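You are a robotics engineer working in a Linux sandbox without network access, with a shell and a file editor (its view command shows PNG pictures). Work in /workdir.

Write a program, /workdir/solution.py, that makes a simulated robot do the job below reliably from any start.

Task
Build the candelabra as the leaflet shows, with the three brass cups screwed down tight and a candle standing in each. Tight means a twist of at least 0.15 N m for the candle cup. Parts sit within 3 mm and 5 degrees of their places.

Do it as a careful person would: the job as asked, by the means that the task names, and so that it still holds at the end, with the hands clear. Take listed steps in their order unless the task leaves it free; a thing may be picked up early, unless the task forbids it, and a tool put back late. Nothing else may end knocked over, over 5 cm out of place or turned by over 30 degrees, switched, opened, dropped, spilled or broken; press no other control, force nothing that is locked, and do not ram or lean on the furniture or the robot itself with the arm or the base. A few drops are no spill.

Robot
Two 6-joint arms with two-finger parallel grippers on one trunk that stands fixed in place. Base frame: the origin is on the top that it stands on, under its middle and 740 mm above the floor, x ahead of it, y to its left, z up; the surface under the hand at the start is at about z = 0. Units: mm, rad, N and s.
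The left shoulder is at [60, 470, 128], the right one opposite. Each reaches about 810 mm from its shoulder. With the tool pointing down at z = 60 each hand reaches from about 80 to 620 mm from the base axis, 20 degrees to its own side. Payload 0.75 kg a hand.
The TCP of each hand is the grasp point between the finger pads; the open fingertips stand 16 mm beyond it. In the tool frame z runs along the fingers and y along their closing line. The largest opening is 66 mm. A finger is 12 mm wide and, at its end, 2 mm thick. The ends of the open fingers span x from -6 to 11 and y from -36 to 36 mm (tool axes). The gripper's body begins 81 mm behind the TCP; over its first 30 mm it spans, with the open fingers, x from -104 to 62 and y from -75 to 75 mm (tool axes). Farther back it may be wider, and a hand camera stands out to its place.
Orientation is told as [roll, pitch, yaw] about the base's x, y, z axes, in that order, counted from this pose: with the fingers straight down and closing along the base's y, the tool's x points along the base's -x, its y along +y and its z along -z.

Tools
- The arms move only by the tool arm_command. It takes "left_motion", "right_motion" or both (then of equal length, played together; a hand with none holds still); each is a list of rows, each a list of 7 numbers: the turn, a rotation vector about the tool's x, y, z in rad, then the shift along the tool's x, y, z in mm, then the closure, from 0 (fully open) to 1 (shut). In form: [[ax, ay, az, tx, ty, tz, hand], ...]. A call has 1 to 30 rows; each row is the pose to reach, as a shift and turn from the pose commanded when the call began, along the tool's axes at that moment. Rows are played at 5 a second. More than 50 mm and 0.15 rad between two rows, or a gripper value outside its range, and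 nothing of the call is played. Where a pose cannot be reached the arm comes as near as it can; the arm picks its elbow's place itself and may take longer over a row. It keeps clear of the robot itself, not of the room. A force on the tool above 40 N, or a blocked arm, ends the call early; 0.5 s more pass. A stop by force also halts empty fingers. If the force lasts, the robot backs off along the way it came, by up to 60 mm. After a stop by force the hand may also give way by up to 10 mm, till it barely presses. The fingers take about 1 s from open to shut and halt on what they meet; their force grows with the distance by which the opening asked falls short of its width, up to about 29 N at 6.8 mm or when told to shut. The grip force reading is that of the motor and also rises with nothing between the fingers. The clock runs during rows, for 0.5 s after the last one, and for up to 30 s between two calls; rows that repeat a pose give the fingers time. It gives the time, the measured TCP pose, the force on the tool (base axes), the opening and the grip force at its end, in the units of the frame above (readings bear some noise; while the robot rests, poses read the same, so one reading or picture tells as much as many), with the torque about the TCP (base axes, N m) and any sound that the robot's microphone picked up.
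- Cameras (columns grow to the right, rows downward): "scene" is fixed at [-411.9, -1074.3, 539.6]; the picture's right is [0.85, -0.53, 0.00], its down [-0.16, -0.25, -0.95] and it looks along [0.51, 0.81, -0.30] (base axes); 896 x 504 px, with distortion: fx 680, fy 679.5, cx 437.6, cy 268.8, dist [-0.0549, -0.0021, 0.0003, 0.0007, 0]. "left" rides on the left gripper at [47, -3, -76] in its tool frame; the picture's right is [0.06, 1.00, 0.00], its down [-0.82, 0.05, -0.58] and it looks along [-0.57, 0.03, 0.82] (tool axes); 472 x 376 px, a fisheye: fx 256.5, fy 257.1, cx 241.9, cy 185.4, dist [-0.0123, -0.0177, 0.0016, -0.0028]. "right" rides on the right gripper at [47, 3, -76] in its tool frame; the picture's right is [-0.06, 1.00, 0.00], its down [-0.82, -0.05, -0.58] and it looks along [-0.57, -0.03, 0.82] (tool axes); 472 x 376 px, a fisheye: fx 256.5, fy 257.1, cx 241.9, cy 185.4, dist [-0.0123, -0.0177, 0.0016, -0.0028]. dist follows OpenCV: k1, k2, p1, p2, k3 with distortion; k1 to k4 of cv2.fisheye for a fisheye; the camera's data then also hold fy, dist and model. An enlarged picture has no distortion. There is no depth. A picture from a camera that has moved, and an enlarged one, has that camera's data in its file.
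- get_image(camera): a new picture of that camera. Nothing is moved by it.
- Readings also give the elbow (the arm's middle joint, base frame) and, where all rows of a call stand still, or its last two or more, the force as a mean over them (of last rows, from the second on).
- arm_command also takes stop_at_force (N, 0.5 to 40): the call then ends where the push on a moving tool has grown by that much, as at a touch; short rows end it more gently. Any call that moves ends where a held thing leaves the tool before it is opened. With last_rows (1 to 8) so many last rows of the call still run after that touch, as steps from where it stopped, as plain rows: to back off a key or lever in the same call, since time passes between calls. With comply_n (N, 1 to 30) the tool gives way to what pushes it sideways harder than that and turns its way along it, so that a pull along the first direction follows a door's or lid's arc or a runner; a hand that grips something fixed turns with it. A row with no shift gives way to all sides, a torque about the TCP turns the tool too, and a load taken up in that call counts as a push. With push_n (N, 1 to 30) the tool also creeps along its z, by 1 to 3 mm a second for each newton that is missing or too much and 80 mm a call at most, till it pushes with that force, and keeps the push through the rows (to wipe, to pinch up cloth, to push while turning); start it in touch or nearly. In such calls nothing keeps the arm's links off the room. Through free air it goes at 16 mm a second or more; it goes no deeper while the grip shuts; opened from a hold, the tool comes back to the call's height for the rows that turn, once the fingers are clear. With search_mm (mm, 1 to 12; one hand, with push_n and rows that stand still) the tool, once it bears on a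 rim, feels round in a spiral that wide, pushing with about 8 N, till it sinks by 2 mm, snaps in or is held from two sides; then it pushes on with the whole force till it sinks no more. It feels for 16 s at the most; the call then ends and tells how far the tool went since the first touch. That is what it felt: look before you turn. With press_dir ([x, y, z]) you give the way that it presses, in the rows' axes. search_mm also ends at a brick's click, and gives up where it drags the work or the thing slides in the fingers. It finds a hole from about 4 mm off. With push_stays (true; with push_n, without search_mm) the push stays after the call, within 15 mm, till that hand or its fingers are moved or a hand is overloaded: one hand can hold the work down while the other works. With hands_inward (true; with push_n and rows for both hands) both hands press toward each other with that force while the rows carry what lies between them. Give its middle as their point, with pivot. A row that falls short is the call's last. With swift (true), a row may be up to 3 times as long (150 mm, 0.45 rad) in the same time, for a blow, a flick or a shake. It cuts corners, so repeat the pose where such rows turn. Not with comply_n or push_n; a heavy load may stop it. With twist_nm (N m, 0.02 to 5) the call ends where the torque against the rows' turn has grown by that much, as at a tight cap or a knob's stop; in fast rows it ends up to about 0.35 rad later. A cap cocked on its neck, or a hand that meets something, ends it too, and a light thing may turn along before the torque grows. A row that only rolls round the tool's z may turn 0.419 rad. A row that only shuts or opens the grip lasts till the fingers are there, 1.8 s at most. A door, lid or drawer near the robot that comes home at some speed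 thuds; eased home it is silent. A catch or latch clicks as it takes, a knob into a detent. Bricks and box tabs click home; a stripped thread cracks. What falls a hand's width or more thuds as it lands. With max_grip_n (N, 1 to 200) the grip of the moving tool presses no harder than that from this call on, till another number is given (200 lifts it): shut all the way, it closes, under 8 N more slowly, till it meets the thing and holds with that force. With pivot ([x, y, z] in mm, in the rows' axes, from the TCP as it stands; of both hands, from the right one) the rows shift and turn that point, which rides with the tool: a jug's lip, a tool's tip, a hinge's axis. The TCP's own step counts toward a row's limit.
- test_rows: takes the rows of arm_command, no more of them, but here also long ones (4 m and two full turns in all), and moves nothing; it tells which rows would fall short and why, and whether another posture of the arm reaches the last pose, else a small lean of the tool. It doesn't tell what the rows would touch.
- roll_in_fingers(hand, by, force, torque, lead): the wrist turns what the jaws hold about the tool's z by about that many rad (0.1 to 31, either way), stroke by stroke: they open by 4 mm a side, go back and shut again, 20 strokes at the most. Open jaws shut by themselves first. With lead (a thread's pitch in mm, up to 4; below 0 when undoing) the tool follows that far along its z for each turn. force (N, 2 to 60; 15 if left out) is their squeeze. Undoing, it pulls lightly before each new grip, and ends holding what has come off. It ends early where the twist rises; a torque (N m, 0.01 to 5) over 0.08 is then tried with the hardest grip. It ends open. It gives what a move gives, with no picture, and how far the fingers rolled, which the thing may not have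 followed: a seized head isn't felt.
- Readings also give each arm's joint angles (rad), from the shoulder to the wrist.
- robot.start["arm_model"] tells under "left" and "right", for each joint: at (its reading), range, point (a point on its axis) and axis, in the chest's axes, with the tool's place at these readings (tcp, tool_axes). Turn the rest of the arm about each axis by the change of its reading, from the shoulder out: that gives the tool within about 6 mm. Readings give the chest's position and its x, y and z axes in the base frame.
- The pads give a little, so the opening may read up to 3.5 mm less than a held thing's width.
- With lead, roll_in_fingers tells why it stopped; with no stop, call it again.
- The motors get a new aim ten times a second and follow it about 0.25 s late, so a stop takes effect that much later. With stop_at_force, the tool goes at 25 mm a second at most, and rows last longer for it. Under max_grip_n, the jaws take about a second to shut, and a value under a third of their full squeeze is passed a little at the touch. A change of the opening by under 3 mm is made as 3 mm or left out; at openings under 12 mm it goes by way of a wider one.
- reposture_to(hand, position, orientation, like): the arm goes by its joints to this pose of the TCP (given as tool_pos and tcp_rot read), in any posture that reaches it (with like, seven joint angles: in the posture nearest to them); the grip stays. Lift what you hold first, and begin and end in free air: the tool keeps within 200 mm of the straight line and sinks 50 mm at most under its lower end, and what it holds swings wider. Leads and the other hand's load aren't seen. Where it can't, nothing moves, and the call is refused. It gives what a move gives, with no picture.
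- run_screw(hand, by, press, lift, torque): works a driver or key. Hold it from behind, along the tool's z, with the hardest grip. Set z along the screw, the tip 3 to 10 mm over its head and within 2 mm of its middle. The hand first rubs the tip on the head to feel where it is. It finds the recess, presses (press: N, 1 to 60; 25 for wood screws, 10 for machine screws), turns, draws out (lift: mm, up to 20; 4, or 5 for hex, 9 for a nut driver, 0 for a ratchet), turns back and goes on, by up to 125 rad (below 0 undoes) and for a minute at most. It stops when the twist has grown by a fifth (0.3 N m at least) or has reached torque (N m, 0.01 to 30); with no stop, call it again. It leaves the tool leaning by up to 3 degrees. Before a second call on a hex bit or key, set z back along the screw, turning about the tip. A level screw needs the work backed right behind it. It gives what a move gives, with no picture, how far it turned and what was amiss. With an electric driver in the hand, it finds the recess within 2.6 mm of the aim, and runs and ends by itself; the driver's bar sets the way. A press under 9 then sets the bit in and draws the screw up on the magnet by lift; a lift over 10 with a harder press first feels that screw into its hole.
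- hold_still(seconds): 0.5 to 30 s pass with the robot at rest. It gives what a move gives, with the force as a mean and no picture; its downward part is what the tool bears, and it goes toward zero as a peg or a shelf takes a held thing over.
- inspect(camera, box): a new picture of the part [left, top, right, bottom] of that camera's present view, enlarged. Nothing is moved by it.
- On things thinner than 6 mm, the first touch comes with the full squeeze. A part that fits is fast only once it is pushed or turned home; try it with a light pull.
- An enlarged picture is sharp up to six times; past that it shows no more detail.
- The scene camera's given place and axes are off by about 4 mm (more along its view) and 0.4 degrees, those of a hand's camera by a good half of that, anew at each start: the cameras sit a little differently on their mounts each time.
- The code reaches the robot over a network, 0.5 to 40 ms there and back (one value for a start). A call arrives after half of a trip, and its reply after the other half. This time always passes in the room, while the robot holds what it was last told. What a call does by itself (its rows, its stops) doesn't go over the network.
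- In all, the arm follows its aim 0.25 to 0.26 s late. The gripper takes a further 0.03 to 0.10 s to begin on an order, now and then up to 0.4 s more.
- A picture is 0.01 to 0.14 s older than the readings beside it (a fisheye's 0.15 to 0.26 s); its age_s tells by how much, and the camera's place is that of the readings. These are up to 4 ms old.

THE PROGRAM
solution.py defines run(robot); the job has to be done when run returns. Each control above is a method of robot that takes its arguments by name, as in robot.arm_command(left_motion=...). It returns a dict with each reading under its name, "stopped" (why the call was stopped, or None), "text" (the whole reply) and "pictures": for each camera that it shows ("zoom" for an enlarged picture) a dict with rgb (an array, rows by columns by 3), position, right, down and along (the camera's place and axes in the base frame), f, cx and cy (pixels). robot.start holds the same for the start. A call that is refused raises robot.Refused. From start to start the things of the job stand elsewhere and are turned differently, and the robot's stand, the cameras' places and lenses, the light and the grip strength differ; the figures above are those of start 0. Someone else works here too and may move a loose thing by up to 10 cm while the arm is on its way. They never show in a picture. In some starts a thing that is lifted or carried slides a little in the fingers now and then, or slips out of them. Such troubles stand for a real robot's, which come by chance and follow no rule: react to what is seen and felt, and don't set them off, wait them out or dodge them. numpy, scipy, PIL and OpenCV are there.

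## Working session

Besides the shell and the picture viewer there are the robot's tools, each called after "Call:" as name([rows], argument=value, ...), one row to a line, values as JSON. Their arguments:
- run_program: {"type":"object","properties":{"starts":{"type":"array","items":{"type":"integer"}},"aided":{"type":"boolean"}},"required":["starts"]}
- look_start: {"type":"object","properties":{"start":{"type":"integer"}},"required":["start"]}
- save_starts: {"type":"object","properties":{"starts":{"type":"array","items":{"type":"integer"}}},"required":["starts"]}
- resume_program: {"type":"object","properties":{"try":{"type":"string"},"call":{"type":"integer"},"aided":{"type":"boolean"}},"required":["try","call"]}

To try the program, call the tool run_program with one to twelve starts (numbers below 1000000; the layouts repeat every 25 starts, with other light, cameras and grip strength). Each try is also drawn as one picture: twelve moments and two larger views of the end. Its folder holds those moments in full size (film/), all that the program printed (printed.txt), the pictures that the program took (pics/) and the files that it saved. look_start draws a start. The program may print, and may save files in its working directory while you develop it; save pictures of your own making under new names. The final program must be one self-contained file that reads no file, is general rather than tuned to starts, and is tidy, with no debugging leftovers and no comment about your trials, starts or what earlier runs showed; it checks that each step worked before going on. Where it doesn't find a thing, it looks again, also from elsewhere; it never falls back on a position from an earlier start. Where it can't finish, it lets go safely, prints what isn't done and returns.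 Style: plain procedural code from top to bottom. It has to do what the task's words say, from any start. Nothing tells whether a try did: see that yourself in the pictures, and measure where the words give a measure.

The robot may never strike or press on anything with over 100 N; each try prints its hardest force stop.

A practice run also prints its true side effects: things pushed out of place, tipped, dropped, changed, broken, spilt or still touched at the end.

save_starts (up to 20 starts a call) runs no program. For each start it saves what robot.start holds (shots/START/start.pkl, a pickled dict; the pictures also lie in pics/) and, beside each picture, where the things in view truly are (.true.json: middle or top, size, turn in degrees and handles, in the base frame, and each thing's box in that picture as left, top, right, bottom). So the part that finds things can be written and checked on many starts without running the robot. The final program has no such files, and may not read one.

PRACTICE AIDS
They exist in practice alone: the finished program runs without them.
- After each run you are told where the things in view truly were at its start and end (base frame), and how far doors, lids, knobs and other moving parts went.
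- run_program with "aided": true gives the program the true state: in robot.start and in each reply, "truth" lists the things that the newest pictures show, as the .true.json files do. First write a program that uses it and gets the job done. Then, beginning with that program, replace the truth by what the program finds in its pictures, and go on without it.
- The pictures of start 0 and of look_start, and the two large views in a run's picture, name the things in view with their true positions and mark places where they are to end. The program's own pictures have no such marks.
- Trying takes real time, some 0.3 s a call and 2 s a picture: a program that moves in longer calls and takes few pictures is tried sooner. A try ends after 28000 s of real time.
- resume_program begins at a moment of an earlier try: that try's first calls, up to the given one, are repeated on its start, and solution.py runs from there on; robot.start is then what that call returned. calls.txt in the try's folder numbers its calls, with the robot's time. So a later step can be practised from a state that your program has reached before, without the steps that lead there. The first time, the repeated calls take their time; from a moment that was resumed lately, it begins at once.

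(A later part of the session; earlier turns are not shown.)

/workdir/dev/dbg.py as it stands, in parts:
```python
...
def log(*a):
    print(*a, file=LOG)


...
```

Call:
run_program(starts=[4,5], aided=true)

```text
start 4: the program ran to its end; ended at 2343 s after 1407 calls; force stops 0; side effects: none; picture: runs/032_start4/film.png
truly, at the start (base frame, mm): candelabra foot middle [238.0, 123.0, 83.0], turned -95.0 degrees; china stem middle [195.0, -200.0, 50.0], turned 180.0 degrees; brass collar middle [217.0, -344.0, 19.0], turned 179.0 degrees; brass arm middle [270.0, -260.0, 42.0], turned -90.0 degrees; drip pan middle [224.0, 482.0, 19.0], turned 175.0 degrees; dinner candle middle [365.0, -235.0, 78.0], turned 180.0 degrees; drip pan middle [198.0, 400.0, 19.0], turned 180.0 degrees; dinner candle middle [365.0, -295.0, 78.0], turned 180.0 degrees; drip pan middle [198.0, 315.0, 19.0], turned 180.0 degrees; dinner candle middle [365.0, -355.0, 78.0], turned 180.0 degrees; candle cup middle [282.0, 485.0, 30.0], turned 180.0 degrees; candle cup middle [282.0, 400.0, 30.0], turned 180.0 degrees; candle cup middle [282.0, 315.0, 30.0], turned 180.0 degrees; leaflet middle [444.0, 337.0, 133.0], turned -93.0 degrees
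truly, at the end (base frame, mm): candelabra foot middle [256.0, 37.0, 83.0], turned -78.0 degrees; china stem middle [257.0, 37.0, 72.0], turned 140.0 degrees; brass collar middle [256.0, 38.0, 116.0], turned -62.0 degrees; brass arm middle [256.0, 37.0, 125.0], turned -160.0 degrees; drip pan middle [340.0, 67.0, 143.0], turned -56.0 degrees; dinner candle middle [438.0, -191.0, 10.0], turned -98.0 degrees; drip pan middle [172.0, 7.0, 143.0], turned -157.0 degrees; dinner candle middle [256.0, 38.0, 243.0], turned -67.0 degrees; drip pan middle [256.0, 38.0, 159.0], turned -78.0 degrees; dinner candle middle [365.0, -355.0, 78.0], turned 180.0 degrees; candle cup middle [340.0, 68.0, 160.0], turned 31.0 degrees; candle cup middle [207.0, 156.0, 15.0], turned -45.0 degrees; candle cup middle [256.0, 37.0, 176.0], turned -105.0 degrees; leaflet middle [444.0, 337.0, 133.0], turned -93.0 degrees; jar medallion middle [160.0, 700.0, 16.0], turned -90.0 degrees
DROP stem [ 196. -133.   83.]
Setback: -
DROP collar [ 211. -347.   49.]
Setback: -
Setback: the arm is not where it was expected
DROP arm [277. -97. 183.]
Setback: -
Setback: the arm is not where it was expected
Setback: the arm slipped out of the fingers
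Setback: the arm is not where it was expected
DROP pan [279. 181. 165.]
Setback: -
DROP pan [254.  67. 240.]
Setback: -
DROP pan [275. 456. 184.]
Setback: -
DROP cup [287. 394. 146.]
Setback: -
Setback: there is no free way
Setback: there is no free way
Setback: there is no free way
Setback: there is no free way
Setback: there is no free way
Setback: there is no free way
GAVE UP the cup could not be fitted
Setback: there is no free way
Setback: there is no free way
Setback: there is no free way
Setback: the cup is not where it was expected
Setback: the cup was not found
DROP cup [254. 302.  72.]
Setback: -
DROP candle [ 356. -182.   58.]
Setback: -
Setback: there is no room to grip the candle
Setback: there is no room to grip the candle
Setback: there is no room to grip the candle
Setback: there is no room to grip the candle
Setback: there is no room to grip the candle
Setback: there is no room to grip the candle
GAVE UP the candle could not be fitted
DONE

start 5: the program ran to its end; ended at 3271 s after 1809 calls; force stops 2, the hardest at 52 N; side effects: cand candle on the floor; cand cup was dropped, not set down; cand cup was dropped, not set down; picture: runs/032_start5/film.png
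truly, at the start (base frame, mm): candelabra foot middle [242.0, 139.0, 83.0], turned -84.0 degrees; china stem middle [195.0, -200.0, 50.0], turned 180.0 degrees; brass collar middle [193.0, -282.0, 19.0], turned 178.0 degrees; brass arm middle [270.0, -260.0, 42.0], turned -90.0 degrees; drip pan middle [198.0, 485.0, 19.0], turned 180.0 degrees; dinner candle middle [365.0, -235.0, 78.0], turned 180.0 degrees; drip pan middle [198.0, 400.0, 19.0], turned 180.0 degrees; dinner candle middle [365.0, -295.0, 78.0], turned 180.0 degrees; drip pan middle [198.0, 315.0, 19.0], turned 180.0 degrees; dinner candle middle [365.0, -355.0, 78.0], turned 180.0 degrees; candle cup middle [282.0, 485.0, 30.0], turned 180.0 degrees; candle cup middle [282.0, 400.0, 30.0], turned 180.0 degrees; candle cup middle [282.0, 315.0, 30.0], turned 180.0 degrees; leaflet middle [510.0, 407.0, 133.0], turned -91.0 degrees
truly, at the end (base frame, mm): candelabra foot middle [273.0, 52.0, 83.0], turned -89.0 degrees; china stem middle [274.0, 52.0, 72.0], turned 74.0 degrees; brass collar middle [273.0, 52.0, 116.0], turned -101.0 degrees; brass arm middle [273.0, 52.0, 125.0], turned 15.0 degrees; drip pan middle [437.0, 172.0, 7.0], turned -27.0 degrees; dinner candle middle [361.0, 75.0, 226.0], turned -100.0 degrees; drip pan middle [361.0, 75.0, 143.0], turned 115.0 degrees; dinner candle middle [-423.0, 257.0, -730.0], turned 83.0 degrees; drip pan middle [274.0, 52.0, 160.0], turned 128.0 degrees; dinner candle middle [365.0, -355.0, 78.0], turned 180.0 degrees; candle cup middle [214.0, -95.0, 15.0], turned 33.0 degrees; candle cup middle [361.0, 75.0, 159.0], turned -40.0 degrees; candle cup middle [273.0, 52.0, 176.0], turned -81.0 degrees; leaflet middle [510.0, 408.0, 133.0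], turned -91.0 degrees; jar medallion middle [160.0, 700.0, 16.0], turned -90.0 degrees
DROP stem [ 194. -201.   44.]
Setback: -
DROP collar [ 192. -284.   46.]
Setback: -
DROP arm [ 269. -262.   67.]
Setback: -
DROP pan [191. 312.  44.]
Setback: -
DROP pan [326. 401. 192.]
Setback: -
DROP cup [272. 311.  37.]
Setback: -
DROP cup [384. 360. 217.]
Setback: -
DROP cup [276.  47. 320.]
Setback: -
Setback: the cup was not found
Setback: the cup was not found
Setback: the cup was not found
Setback: the cup was not found
Setback: the cup was not found
Setback: the cup was not found
GAVE UP the cup could not be fitted
DROP candle [ 356. -106.   89.]
Setback: -
Setback: there is no room to grip the candle
DROP candle [ 362. -295.   33.]
Setback: -
Setback: the candle is not where it was expected
Setback: the cup is not where it was expected
Setback: the cup is not where it was expected
Setback: the cup is not where it was expected
Setback: the cup is not where it was expected
Setback: the candle does not sit right
GAVE UP the candle could not be fitted
DONE
```

```bash
cd /workdir; cat > dev/ev.sh <<'E'
#!/bin/bash
# ev.sh run [from to]: events of a run
grep -E 'DROP|TROUBLE|GAVE|examine|grip |placed|!!|NEWKEY|leaflet|Error|FAILED|RETRY' runs/$1/log.txt | awk -v a=${2:-0} -v b=${3:-99999} '{t=$1; gsub(/[^0-9]/,"",t); if (substr($1,1,1)=="[") last=t+0; if (last>=a && last<=b) print}' | sed -E 's/\[\{.name.: .leaflet., //; s/.size.*yaw/yaw/; s/, .tilt.*//; s/([0-9]\.[0-9])[0-9]{4,}/\1/g' | cut -c1-${4:-130} | uniq -s 6
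E
bash dev/ev.sh 032_start4
```

```text
[39] leaflet 12 [347.4 410.    0. ] -92.8 'centre': [444.0, 337.0, 133.0], yaw': -93.0
[96] grip foot q0 cost 1.9 11.4
[135] grip stem q0 cost 3.0 34.3
DROP stem [ 196.4 -132.7   83.3]
[158] TROUBLE -
[171] examine stem 0.89 at [125. -87.  31.] [-0.5  0.9  0. ]
[187] grip stem q1 cost 8.0 57.2
[232] placed stem [ 0.4 -0.  -0.7] [ 0.1 -0.1] True
[232] grip collar q0 cost 2.3 17.1
DROP collar [ 211.5 -347.    49.1]
[259] TROUBLE -
[275] examine collar 0.91 at [ 204. -320.   13.] [0. 0. 1.]
[288] grip collar q0 cost 2.2 17.1
[324] placed collar [0.  0.1 0.2] [0.1 0. ] True
[324] grip arm q0 cost 2.5 17.1
[340] TROUBLE the arm is not where it was expected
DROP arm [277.1 -96.6 182.9]
NEWKEY {'heard': 'thud'}
[348] TROUBLE -
[360] examine arm 0.66 at [ 226. -134.   19.] [-1.   0.2  0. ]
[382] grip arm q1 cost 2.5 57.2
[399] TROUBLE the arm is not where it was expected
[424] !! stopped in row 4 (right hand): the held thing left the tool; the commanded pose is now the measured one | 
[424] TROUBLE the arm slipped out of the fingers
[438] examine arm 0.79 at [345.  -9.  19.] [ 1.  -0.2  0. ]
[460] grip arm q1 cost 4.4 57.2
[476] TROUBLE the arm is not where it was expected
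[498] RETRY
[513] placed arm [ 0.1 -0.2 -0.4] [ 0.  -0.1] True
[524] grip pan q0 cost 1.7 0.0
DROP pan [278.8 181.4 165. ]
NEWKEY {'heard': 'thud'}
[548] TROUBLE -
[561] examine pan 1.28 at [279. 176.  13.] [0. 0. 1.]
[573] grip pan q0 cost 1.4 0.0
[610] placed pan [-0.2 -0.6 -0.6] [ 0.  -0.1] True
[610] grip pan q0 cost 2.8 0.0
DROP pan [253.9  67.2 240.3]
NEWKEY {'heard': 'thud'}
[636] TROUBLE -
[648] examine pan 1.27 at [211. 138.  12.] [0. 0. 1.]
[660] grip pan q0 cost 1.5 0.0
[696] placed pan [-0.4 -0.1 -0.4] [-0. -0.] True
[696] grip pan q0 cost 2.5 0.0
DROP pan [274.7 455.6 184.4]
NEWKEY {'heard': 'thud'}
[721] TROUBLE -
[734] examine pan 1.20 at [277. 449.  12.] [0. 0. 1.]
[747] grip pan q0 cost 1.5 0.0
[796] placed pan [0.3 0.4 0.2] [0.1 0.1] True
[796] grip cup q0 cost 2.8 0.0
[834] RETRY
[866] placed cup [-0.2 -0.5  3.2] [-0.  -0.1] True
[894] placed cup [-0.2 -0.4  2.4] [-0. -0.] True
[922] placed cup [-0.2 -0.4  1.4] [-0. -0.] True
[977] placed cup [ 0.4 -0.1  0.6] [0.1 0. ] True
[979] grip cup q0 cost 2.8 0.0
DROP cup [287.3 394.5 146.1]
NEWKEY {'heard': 'thud'}
[1007] TROUBLE -
[1022] examine cup 0.58 at [303. 530.  22.] [-1.  0.  0.]
[1028] examine cup 0.57 at [480. 366.  22.] [-0. -1.  0.]
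[1043] examine cup 0.84 at [322. 211.  25.] [ 0.  0. -1.]
[1057] grip cup q2 cost inf None
[1057] grip cup q2 cost 5.0 134.1
[1110] examine cup 0.77 at [169. 157.  21.] [1. 0. 0.]
[1124] grip cup q1 cost inf None
[1124] grip cup q1 cost 3.3 49.8
[1147] TROUBLE there is no free way
GAVE UP the cup could not be fitted
[1244] grip cup q0 cost 3.0 0.0
NEWKEY {'heard': 'thud'}
[1251] TROUBLE the cup is not where it was expected
[1273] TROUBLE the cup was not found
[1289] examine cup 0.65 at [308. 532.  20.] [-1.  0.  0.]
[1303] grip cup q1 cost inf None
[1303] grip cup q1 cost 4.1 55.6
DROP cup [254.4 302.   72. ]
[1339] TROUBLE -
[1354] examine cup 0.87 at [225. 119.  25.] [ 0.  0. -1.]
[1368] grip cup q2 cost inf None
[1368] grip cup q2 cost 4.6 134.1
[1432] examine cup 0.71 at [280. 298.  21.] [0. 1. 0.]
[1445] grip cup q1 cost inf None
[1445] grip cup q1 cost 3.1 49.8
[1491] examine cup 1.17 at [166. 159.  24.] [0. 0. 1.]
[1503] grip cup q0 cost 2.9 0.0
[1567] placed cup [0.1 0.5 2.9] [-0.2  0. ] True
[1593] placed cup [-0.   0.5  1.8] [-0.2 -0.1] True
[1643] placed cup [0.2 0.5 0.9] [-0.2 -0. ] True
[1687] placed cup [-0.3  0.1  0.4] [-0.2 -0. ] True
[1701] grip candle q0 cost 2.5 41.2
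DROP candle [ 356.1 -182.1   58. ]
[1725] TROUBLE -
[1740] examine candle 1.00 at [ 430. -197.   17.] [ 1.  -0.2  0. ]
[1748] examine candle 0.63 at [ 380. -194.   75.] [0. 0. 1.]
[1761] examine candle 1.08 at [ 435. -199.   17.] [ 1.  -0.2  0. ]
[1777] grip candle q1 cost inf None
[1791] TROUBLE there is no room to grip the candle
[1805] examine candle 1.00 at [ 434. -196.   16.] [ 1.  -0.2  0. ]
[1814] examine candle 0.82 at [ 394. -188.   17.] [-1.   0.2  0. ]
[1827] examine candle 1.07 at [ 435. -199.   16.] [ 1.  -0.2  0. ]
[1834] examine candle 0.65 at [ 394. -191.   16.] [-1.   0.2  0. ]
[1847] examine candle 0.96 at [ 432. -194.   17.] [ 1.  -0.2  0. ]
[1854] examine candle 0.67 at [ 377. -184.   76.] [0. 0. 1.]
[1867] examine candle 0.59 at [ 433. -200.   17.] [ 1.  -0.2  0. ]
[1875] examine candle 0.51 at [ 480. -210.   17.] [ 1.  -0.2  0. ]
[1888] examine candle 1.04 at [ 438. -196.    1.] [-1.   0.2  0. ]
[1896] examine candle 0.47 at [ 375. -194.   75.] [0. 0. 1.]
[1909] examine candle 1.05 at [ 435. -198.   17.] [ 1.  -0.2  0. ]
[1925] grip candle q1 cost inf None
[1939] TROUBLE there is no room to grip the candle
[1953] examine candle 0.97 at [ 434. -196.   16.] [ 1.  -0.2  0. ]
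[1961] examine candle 0.81 at [ 394. -189.   17.] [-1.   0.2  0. ]
[1974] examine candle 1.08 at [ 433. -198.   16.] [-1.   0.2  0. ]
[1982] examine candle 0.59 at [ 472. -207.   15.] [ 1.  -0.2  0. ]
[1996] examine candle 0.97 at [ 431. -196.   17.] [ 1.  -0.2  0. ]
[2004] examine candle 0.67 at [ 377. -183.   76.] [0. 0. 1.]
[2018] examine candle 0.58 at [ 433. -200.   17.] [ 1.  -0.2  0. ]
[2026] examine candle 0.53 at [ 488. -211.   17.] [-1.   0.2  0. ]
[2040] grip candle q1 cost inf None
[2055] TROUBLE there is no room to grip the candle
[2069] examine candle 0.99 at [ 434. -196.   16.] [ 1.  -0.2  0. ]
[2077] examine candle 0.81 at [ 395. -188.   17.] [-1.   0.2  0. ]
[2090] examine candle 1.07 at [ 434. -198.   16.] [ 1.  -0.2  0. ]
[2105] grip candle q1 cost inf None
[2120] TROUBLE there is no room to grip the candle
[2134] examine candle 1.00 at [ 432. -196.   17.] [ 1.  -0.2  0. ]
[2142] examine candle 0.71 at [ 383. -186.   17.] [-1.   0.2  0. ]
[2156] grip candle q1 cost inf None
[2170] TROUBLE there is no room to grip the candle
[2184] examine candle 0.99 at [ 431. -196.   16.] [ 1.  -0.2  0. ]
[2192] examine candle 0.76 at [ 376. -189.   76.] [0. 0. 1.]
[2203] examine candle 1.06 at [ 436. -198.   16.] [ 1.  -0.2  0. ]
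[2211] examine candle 0.62 at [ 389. -191.   16.] [-1.   0.2  0. ]
[2224] examine candle 0.96 at [ 434. -195.   15.] [ 1.  -0.2  0. ]
[2232] examine candle 0.67 at [ 377. -183.   76.] [0. 0. 1.]
[2246] examine candle 0.58 at [ 434. -200.   17.] [ 1.  -0.2  0. ]
[2261] grip candle q1 cost inf None
[2276] TROUBLE there is no room to grip the candle
GAVE UP the candle could not be fitted
[2282] grip candle q0 cost 2.4 34.3
[2327] placed candle [ 0.1 -0.2 -0.8] [-0.7 -1. ] True
[2337] placed candle [-0.1 -0.  -0.4] [-0.1 -0.4] True
```

```bash
cd /workdir; ls; ls dev; wc -l dev/p*.py; cat dev/build.sh dev/final.sh
```

```text
__pycache__
dev
pics
runs
shots
solution.py
start0
__pycache__
a.png
an1.pkl
an1.py
an2.py
an2_10.pkl
an2_10.png
an2_15.pkl
an2_15.png
an2_22.pkl
an2_22.png
an2_3.pkl
an2_3.png
an3.py
an4.py
an5.py
an6.py
an7.py
b.png
build.sh
dbg.py
drop.py
ed.py
ev.sh
exp1.py
exp2.py
exp3.py
exp4.py
exp5.py
final.sh
final_v1.py
geo.py
lib0.py
m0.png
m12.png
m18.png
m24.png
m6.png
mc.py
mont.py
ortho.py
p1.py
p1_old.py
p2.py
p3.py
p4.py
p5.py
p5_old.py
p6.py
p6_old.py
p7.py
p8.py
plan.py
plot.py
prof.pkl
prof.py
prof2.py
sum.sh
t1.py
t2.py
tab.py
tab.txt
tpeg.py
twide.py
v1
vis0.py
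wides.py
x1.py
x2.py
x3.py
x4.py
x5.py
   156 dev/p1.py
   150 dev/p1_old.py
   234 dev/p2.py
   286 dev/p3.py
   326 dev/p4.py
   299 dev/p5.py
   126 dev/p5_old.py
   571 dev/p6.py
   382 dev/p6_old.py
    71 dev/p7.py
    28 dev/p8.py
     2 dev/plan.py
    20 dev/plot.py
    96 dev/prof.py
    52 dev/prof2.py
  2799 total
#!/bin/bash
# build.sh X... : development build with dev/X.py as the job
cd /workdir; cat dev/p[1-7].py dev/dbg.py $(for x in "$@"; do echo dev/$x.py; done) > solution.py; python3 -m py_compile solution.py
#!/bin/bash
# final build
cd /workdir; cat dev/p[1-8].py | grep -v '#DEV' > solution.py; python3 -m py_compile solution.py; grep -n 'trace(' solution.py; wc solution.py
```

```bash
cd /workdir; cat dev/p1.py dev/p2.py
```

```text
import time
from itertools import islice

import cv2
import numpy as np
from scipy.spatial.transform import Rotation
from scipy.stats import theilslopes

UP = np.array([0.0, 0.0, 1.0])

# ---------------------------------------------------------------- the kit's shapes

# Sections of the turned parts in mm. A row: radius, height, the line seen at that corner, the outline of
# the side that follows (0 none, 1 any contrast, 2 china on a warmer ground) and that side's colour
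# (0 unseen, 1 brass, 2 china, 3 blue).
SECTIONS = {
    'foot': [(0, 0, 0, 0, 0), (62, 0, 1, 1, 1), (62, 6.3, 1, 1, 1), (59.9, 7.5, 2, 2, 2), (58.1, 12.5, 0, 2, 2),
             (55.7, 18, 0, 2, 2), (48.2, 23.4, 0, 2, 2), (40.1, 28.2, 0, 2, 2), (30, 31.8, 0, 2, 2),
             (18, 34, 0, 0, 2), (4, 34, 0, 0, 0), (0, 34, 0, 0, 0)],
    'rod': [(0, 34, 0, 0, 0), (4, 34, 1, 1, 0), (4, 153.4, 1, 0, 0), (3.95, 153.5, 0, 1, 0), (3.95, 163.4, 0, 1, 0),
            (3, 166, 1, 0, 0), (0, 166, 0, 0, 0)],
    'stem': [(4.8, 2, 0, 0, 0), (5.7, 0, 0, 0, 0), (17, 0, 1, 1, 2), (17, 4.1, 1, 1, 2), (13, 8, 0, 2, 2),
             (17.4, 13.3, 0, 2, 2), (22.2, 20.5, 0, 2, 2), (24.8, 27.2, 0, 2, 2), (26.1, 36, 0, 2, 2),
             (24.8, 44.7, 0, 2, 2), (21.3, 51.9, 0, 2, 2), (16.3, 57.8, 0, 2, 2), (11.9, 62.2, 0, 1, 2),
             (11.9, 69.9, 0, 1, 2), (13.9, 72, 1, 1, 2), (14, 75, 1, 0, 2), (6, 75, 1, 0, 0), (4.8, 73, 0, 0, 0)],
    'collar': [(4.8, 2, 0, 0, 0), (5.5, 0, 0, 0, 0), (11, 0, 1, 1, 1), (14, 3, 1, 1, 1), (14, 11, 1, 1, 1),
               (11, 14, 1, 0, 1), (5.6, 14, 1, 0, 0), (4.8, 12, 0, 0, 0)],
    'hub': [(4.8, 2, 0, 0, 0), (5.5, 0, 0, 0, 0), (11, 0, 1, 1, 1), (13, 2, 1, 1, 1), (13, 28, 1, 1, 1),
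            (11, 30, 1, 0, 1), (5.5, 30, 1, 0, 0), (4.6, 28.8, 1, 0, 0)],
    'stud': [(0, -12, 0, 0, 0), (5, -12, 1, 1, 1), (11, -4, 1, 1, 1), (11, 0, 1, 0, 1), (3.95, 0, 1, 1, 1),
             (3.95, 10.3, 0, 1, 1), (3, 13, 1, 0, 1), (0, 13, 0, 0, 0)],
    'tube': [(0, -5.5, 0, 0, 0), (4, -5.5, 0, 0, 0), (4, -5, 0, 0, 0), (4, -4.9, 0, 1, 1), (4, 4.9, 0, 0, 0),
             (4, 5.5, 0, 0, 0), (0, 5.5, 0, 0, 0)],
    'pan': [(4.6, 0, 0, 0, 0), (13.3, 0, 1, 1, 0), (13.9, 2.4, 0, 1, 0), (24.6, 5.8, 0, 1, 3), (26, 7.3, 0, 1, 3),
            (26, 13, 1, 0, 3), (24, 13, 1, 0, 3), (22.5, 8.4, 1, 0, 2), (13, 5.6, 0, 0, 2), (4.6, 5.4, 1, 0, 0)],
    'cup': [(3.4, 9, 0, 0, 0), (3.4, 0, 0, 0, 0), (8.5, 0, 1, 1, 1), (8.5, 2.5, 0, 1, 1), (7.6, 5, 0, 1, 1),
            (7.6, 9, 0, 1, 1), (14, 13.4, 1, 1, 1), (14, 32, 0, 1, 1), (15, 33, 1, 1, 1), (15, 36, 1, 0, 1),
            (12.4, 36, 1, 0, 1), (10.7, 34, 1, 0, 1), (10.7, 15.2, 1, 0, 1), (0, 15, 0, 0, 0), (0, 9, 0, 0, 0)],
    'candle': [(0, 0, 0, 0, 0), (9.9, 0, 1, 1, 3), (10.5, 1.8, 0, 1, 3), (10.5, 117.7, 0, 1, 3), (8.1, 132.9, 0, 1, 3),
               (3, 140, 1, 0, 3), (0, 140, 0, 0, 0)],
}
# The middle line of a branch of the brass arm (out from the hub, height), and the seats of its studs.
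BRANCH = np.array([(13, 14.5), (24, 16.4), (33.3, 12.4), (41.9, 2), (49.8, -9.3), (58.6, -17.6), (67.7, -20.4),
                   (78.2, -17), (86.3, -9.5), (90, 1)])
STUDS = np.array([(90.0, 0, 14), (-90.0, 0, 14)])


def turn(vector):
    return Rotation.from_rotvec(vector).as_matrix()


def turn_of(matrix):
    return Rotation.from_matrix(matrix).as_rotvec()


def unit(v):
    return v / np.maximum(np.linalg.norm(v, axis=-1, keepdims=True), 1e-9)


def skew(v):
    return np.array([[0, -v[2], v[1]], [v[2], 0, -v[0]], [-v[1], v[0], 0]])


def make_shape(section):
    """A section with its sides' directions, and its solid both as a mask of 8 cells a mm and as a stack of discs."""
    rows = np.array(section, float)
    low = rows[:, 1].min() - 1
    mask = np.zeros((int((rows[:, 1].max() + 2 - low) * 8), int((rows[:, 0].max() + 2) * 8)), np.uint8)
    cv2.fillPoly(mask, [np.int32(np.round((rows[:, :2] - [0, low]) * 128))], 1, shift=4)
    mask = cv2.erode(mask, np.ones((5, 5), np.uint8), borderType=cv2.BORDER_REPLICATE)
    side = np.roll(rows[:, :2], -1, 0) - rows[:, :2]
    slabs = [(max(r, r + dr), z, z + dz) for (r, z), (dr, dz) in zip(rows[:, :2], side) if dz > 0.9]
    return dict(rows=rows, side=side, normal=unit(side[:, ::-1] * [1, -1]), mask=mask > 0, low=low, slabs=slabs,
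                middle=UP * (rows[:, 1].max() + rows[:, 1].min()) / 2,
                radius=np.hypot(rows[:, 0].max(), np.ptp(rows[:, 1]) / 2))


def make_parts(kind):
    """The turned shapes that a thing consists of, each with its place and axes in the thing."""
    if kind != 'arm':
        return [(make_shape(SECTIONS[name]), np.zeros(3), np.eye(3)) for name in ([kind, 'rod'] if kind == 'foot' else [kind])]
    hub, stud, tube = (make_shape(SECTIONS[name]) for name in ('hub', 'stud', 'tube'))
    parts = [(hub, np.zeros(3), np.eye(3))] + [(stud, seat, np.eye(3)) for seat in STUDS]
    for sign in (1, -1):
        for (x, z), (dx, dz) in zip((BRANCH[1:] + BRANCH[:-1]) / 2, np.diff(BRANCH, axis=0)):
            parts.append((tube, np.array([sign * x, 0, z]), turn([0, np.arctan2(sign * dx, dz), 0])))
    return parts


PARTS = {kind: make_parts(kind) for kind in ('foot', 'stem', 'collar', 'arm', 'pan', 'cup', 'candle')}


def underside(kind, axes):
    """How high over its origin the lowest point of a thing with these axes lies."""
    heights = []
    for shape, offset, turned in PARTS[kind]:
        up = (axes @ turned)[2, 2]
        heights.append((axes @ offset)[2] + (shape['rows'][:, :2] @ [-np.sqrt(max(0, 1 - up ** 2)), up]).min())
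    return min(heights)


def hidden(shape, points, eye):
    """Which points the shape hides from the eye (all in the shape's frame)."""
    ray = unit(eye - points)
    near = ((shape['middle'] - points) * ray).sum(1)
    half = shape['radius'] ** 2 - ((shape['middle'] - points) ** 2).sum(1) + near ** 2
    result = np.zeros(len(points), bool)
    k = np.flatnonzero((half > 0) & (near > -shape['radius']))
    first = np.maximum(near[k] - np.sqrt(half[k]), 0.3)
    last = np.clip(near[k] + np.sqrt(half[k]), first, np.linalg.norm(eye - points[k], axis=1))
    steps = first[:, None] + (last - first)[:, None] * np.linspace(0, 1, int(min(90, 3 * shape['radius'])))
    x, y, z = (points[k, i, None] + ray[k, i, None] * steps for i in range(3))
    mask = shape['mask']
    column = np.minimum((np.hypot(x, y) * 8 + 0.5).astype(int), mask.shape[1] - 1)
    row = np.clip(((z - shape['low']) * 8 + 0.5).astype(int), 0, mask.shape[0] - 1)
    result[k] = mask[row, column].any(1)
    return result


def outline(shape, eye, step):
    """Samples of a shape as the eye sees it. A row: point, tangent, outward normal, kind (1, 2: an edge; below 0: a colour)."""
    rows, side, normal = shape['rows'], shape['side'], shape['normal']
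    far, bearing = np.hypot(eye[0], eye[1]), np.arctan2(eye[1], eye[0])
    found = []

    def add(i, part, angle, along_side, kind, outward):
        part, angle = np.broadcast_arrays(part, angle)
        c, s, one = np.cos(angle), np.sin(angle), np.ones(len(angle))
        r, z = (rows[i, :2] + side[i] * part[:, None]).T
        tangent = [side[i, 0] * c, side[i, 0] * s, side[i, 1] * one] if along_side else [-s, c, 0 * one]
        found.append(np.c_[r * c, r * s, z, *tangent, outward[0] * c, outward[0] * s, outward[1] * one, kind * one])

    def facing(i, angle):
        return normal[i, 0] * (far * np.cos(angle - bearing) - rows[i, 0]) + normal[i, 1] * (eye[2] - rows[i, 1]) > 0

    for i, (r, z, line, edge, colour) in enumerate(rows):
        length = np.hypot(*side[i])
        if r > 0:
            count = int(max(12, 2 * np.pi * r / step))
            angle = bearing + (np.arange(count) + 0.5) * 2 * np.pi / count
            before, after = facing(i - 1, angle), facing(i, angle)
            kind = line or edge or rows[i - 1, 3]
            convex = normal[i - 1] @ side[i] < 0
            if kind:
                add(i, 0.0, angle[((before != after) & convex) | (before & after & (line > 0))], False, kind, normal[i - 1] + normal[i])
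        if edge and abs(normal[i, 0]) > 1e-3 and length > 0.4 * step:
            cosine = (r - normal[i, 1] * (eye[2] - z) / normal[i, 0]) / max(far, 1e-6)
            count = max(1, round(length / step))
            for sign in (1, -1) if abs(cosine) < 1 else ():
                add(i, (np.arange(count) + 0.5) / count, bearing + sign * np.arccos(cosine), True, edge, normal[i])
        count = int(length * np.pi * (2 * r + side[i, 0]) / (3 * step) ** 2) if colour else 0
        if count:
            part, angle = (np.arange(count) + 0.5) / count, np.arange(count) * 2.4
            front = facing(i, angle)
            add(i, part[front], angle[front], False, -colour, normal[i])
    return np.vstack(found)


# ---------------------------------------------------------------- the arms' geometry

SHOULDERS = {'left': np.array([60.0, 470, 128]), 'right': np.array([60.0, -470, 128])}
MIRRORS = {'left': np.array([-1, 1, 1, -1, 1, -1]), 'right': np.ones(6)}
ELBOW, FOREARM, WRIST = np.array([59.55, 0, 300]), 300.0, 199.72
LOWEST = np.array([-2.95, -1.75, 0.1, -2.95, -1.75, -2.95])
HIGHEST = np.array([2.95, 1.18, 2.9, 2.95, 2.14, 2.95])
DOWN = np.diag([-1.0, 1, -1])


def about_y(angle):
    c, s = np.cos(angle), np.sin(angle)
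    return np.array([[c, 0, s], [0, 1, 0], [-s, 0, c]])


def about_z(angle):
    c, s = np.cos(angle), np.sin(angle)
    return np.array([[c, -s, 0], [s, c, 0], [0, 0, 1]])


def chain(side, q):
    """The tool's place and axes at joint angles q, and a point on each joint's axis and that axis."""
    upper = about_z(q[0]) @ about_y(q[1])
    fore = upper @ about_y(q[2])
    palm = fore @ about_z(q[3]) @ about_y(q[4])
    shoulder = SHOULDERS[side]
    elbow = shoulder + upper @ ELBOW
    wrist = elbow + fore[:, 2] * FOREARM
    return (wrist + palm[:, 2] * WRIST, palm @ about_z(q[5]), np.array([shoulder, shoulder, elbow, wrist, wrist, wrist]),
            np.array([UP, upper[:, 1], fore[:, 1], fore[:, 2], palm[:, 1], palm[:, 2]]))


def solve(side, place, axes, near):
    """The joint angles for a tool pose, with the wrist bent as at near; None where it is out of reach."""
    wrist = place - WRIST * axes[:, 2] - SHOULDERS[side]
    upper, crank = np.linalg.norm(ELBOW), np.arctan2(ELBOW[0], ELBOW[2])
    cosine = (wrist @ wrist - upper ** 2 - FOREARM ** 2) / (2 * upper * FOREARM)
    if abs(cosine) > 1:
        return None
    bend = np.arccos(cosine)
    waist = np.arctan2(wrist[1], wrist[0])
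    lift = np.arctan2(np.hypot(*wrist[:2]), wrist[2]) - np.arctan2(FOREARM * np.sin(bend), upper + FOREARM * cosine) - crank
    m = (about_z(waist) @ about_y(lift + bend + crank)).T @ axes
    both = [np.array([waist, lift, bend + crank, np.arctan2(s * m[1, 2], s * m[0, 2]), s * np.arccos(np.clip(m[2, 2], -1, 1)),
                      np.arctan2(s * m[2, 1], -s * m[2, 0])]) for s in (1, -1)]
    return min(both, key=lambda q: np.abs(q - near)[3:5].sum())


# ---------------------------------------------------------------- what the robot believes

# One Kalman filter holds every uncertain quantity: for each hand its joints' offsets (fixed ones and
# ones that wander with the posture) and the shift of its base, and the pose of each camera and thing
# in the frame of whatever carries it (a hand, another thing or the table).
state = {}
hands = {}
things = []
WANDER = 0.0015


def enlist(entry, sigmas):
    size = len(state['cov'])
    state['cov'] = np.pad(state['cov'], (0, len(sigmas)))
    entry['at'] = slice(size, size + len(sigmas))
    state['cov'][entry['at'], entry['at']] = np.diag(np.square(sigmas))
    state['entries'].append(entry)
    return entry


def true_joints(hand, q):
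    return q + hand['error'][:6] + hand['error'][6:12]


def lever(place, axes):
    """Maps a small shift and turn of a frame at place, given along axes, to a twist about the base's origin."""
    return np.block([[axes, skew(place) @ axes], [np.zeros((3, 3)), axes]])


def pose_of(frame):
    """A frame's place and axes in the base frame."""
    if frame is None:
        return np.zeros(3), np.eye(3)
    if 'joints' in frame:
        place, axes = chain(frame['side'], true_joints(frame, frame['joints']))[:2]
        return place + frame['error'][12:], axes
    place, axes = pose_of(frame['on'])
    return place + axes @ frame['place'], axes @ frame['axes']


def slopes_of(frame):
    """How a frame's pose depends on the filter's quantities."""
    if frame is None:
        return np.zeros((6, len(state['cov'])))
    if 'joints' in frame:
        points, axes = chain(frame['side'], true_joints(frame, frame['joints']))[2:]
        twists = np.r_[np.cross(points + frame['error'][12:], axes).T, axes.T]
        slopes = slopes_of(None)
        slopes[:, frame['at']] = np.c_[twists, twists, np.eye(6, 3)]
        return slopes
    slopes = slopes_of(frame['on'])
    slopes[:, frame['at']] += lever(pose_of(frame)[0], pose_of(frame['on'])[1])
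    return slopes


def relative(frame, other, point=np.zeros(3)):
    """A point of frame and frame's axes as seen from other, with their slopes."""
    (place, axes), (origin, view) = pose_of(frame), pose_of(other)
    place = place + axes @ point
    slopes = np.linalg.solve(lever(place, view), slopes_of(frame) - slopes_of(other))
    return view.T @ (place - origin), view.T @ axes, slopes


def amend(change):
    for entry in state['entries']:
        step = change[entry['at']]
        if 'joints' in entry:
            entry['error'] = entry['error'] + step
        else:
            entry['place'], entry['axes'] = entry['place'] + step[:3], turn(step[3:]) @ entry['axes']


def learn(frame, other, point, place, axes, weights, extra=0.0):
    """Takes in that frame's point and axes were found at place and axes as seen from other; weights whiten that."""
    total, carry = np.zeros(len(state['cov'])), np.eye(len(state['cov']))
    for _ in range(3):
        now, now_axes, slopes = relative(frame, other, point)
        slopes = weights @ slopes @ carry
        miss = weights @ np.r_[place - now, turn_of(axes @ now_axes.T)] + extra + slopes @ total
        spread = state['cov'] @ slopes.T
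        gain = np.linalg.solve(slopes @ spread + np.eye(len(weights)), spread.T).T
        amend(gain @ miss - total)
        total = gain @ miss
        for at in (entry['at'].start for entry in state['entries'] if entry.get('on', entry) is None):
            carry[at:at + 3, at + 3:at + 6] = -skew(total[at:at + 3])
    cov = carry @ (state['cov'] - gain @ spread.T) @ carry.T
    state['cov'] = (cov + cov.T) / 2


def loosen(thing, sigmas, axes=np.eye(3), about=None):
    """Allows for an unseen shift and turn of a thing, along axes and about a point in the frame of what carries it."""
    spread = lever(np.zeros(3) if about is None else about - thing['place'], axes) * sigmas
    state['cov'][thing['at'], thing['at']] += spread @ spread.T


def settle(thing, on, place, axes, sigmas):
    """Says anew where a thing is, forgetting what was known of it."""
    thing.update(on=on, place=np.array(place, float), axes=axes)
    state['cov'][thing['at']] = 0
    state['cov'][:, thing['at']] = 0
    loosen(thing, sigmas)


def hand_over(thing, on):
    """From now on the thing moves with another carrier."""
    place, axes, slopes = relative(thing, on)
    change = np.eye(len(state['cov']))
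    change[thing['at']] = slopes
    state['cov'] = change @ state['cov'] @ change.T
    thing.update(on=on, place=place, axes=axes)


def new_thing(kind):
    return enlist(dict(kind=kind, on=None, place=np.zeros(3), axes=np.eye(3), sunk=-99, fitted=False, astray=False), [1.0] * 6)


def known(thing):
    return any(other is thing for other in things)


def forget(thing):
    things[:] = [other for other in things if other is not thing]


def lose(thing):
    """Notes that a thing is somewhere below where it was last, lying in any way unless it is the foot."""
    hand_over(thing, None)
    forget(thing)
    thing['astray'] = thing['kind'] != 'foot'


def part_of(frame, whole):
    return frame is not None and (frame is whole or part_of(frame.get('on'), whole))


def wandering(hand):
    return np.arange(hand['at'].start + 6, hand['at'].start + 12)


def doubt_posture(hand, sigma):
    state['cov'][wandering(hand), wandering(hand)] += sigma ** 2


def note_joints(hand, q):
    keep = np.exp(-np.linalg.norm(q - hand['joints']) / 0.6 - 0.003)
    state['cov'][wandering(hand)] *= keep
    state['cov'][:, wandering(hand)] *= keep
    doubt_posture(hand, WANDER * np.sqrt(1 - keep ** 2))
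    hand['error'][6:12] *= keep
    hand['joints'] = q


def read_pose(reply, side):
    return np.array(reply[side + '_tool_pos']), Rotation.from_euler('xyz', reply[side + '_tcp_rot']).as_matrix() @ DOWN


def read_joints(reply, side):
    return np.array(reply[side + '_joint angles'])[[0, 1, 3, 4, 5, 6]] * MIRRORS[side]


def camera_axes(picture):
    return np.array([picture['right'], picture['down'], picture['along']], float).T


def white_balance(rgb):
    """The factors that give the table's wood its usual colour."""
    red, green, blue = rgb.reshape(-1, 3).T.astype(float)
    wood = (red > 70) & (red < 245) & (blue < 0.75 * red)
    return np.array([1, 0.725, 0.47]) / [np.median(part[wood] / red[wood]) for part in (red, green, blue)]


def begin(robot):
    state.clear()
    state.update(robot=robot, cov=np.zeros((0, 0)), entries=[], fixtures=[], working=None)
    things.clear()
    for side in SHOULDERS:
        place, axes = read_pose(robot.start, side)
        picture = robot.start['pictures'][side]
        hand = hands[side] = dict(side=side, joints=read_joints(robot.start, side), error=np.zeros(15), lens=picture,
                                  mount=(axes.T @ (picture['position'] - place), axes.T @ camera_axes(picture)),
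                                  tint=white_balance(picture['rgb']), aim=(place + 6 * UP, axes), closure=0.0,
                                  gap=robot.start[side + '_finger_gap'], reply=robot.start)
        enlist(hand, [0.018, 0.012, 0.015, 0.08, 0.03, 0.05] + [WANDER] * 6 + [4.0, 4.0, 2.5])
        hand['camera'] = enlist(dict(on=hand, place=hand['mount'][0], axes=hand['mount'][1]), [1.8] * 3 + [0.004] * 3)
```

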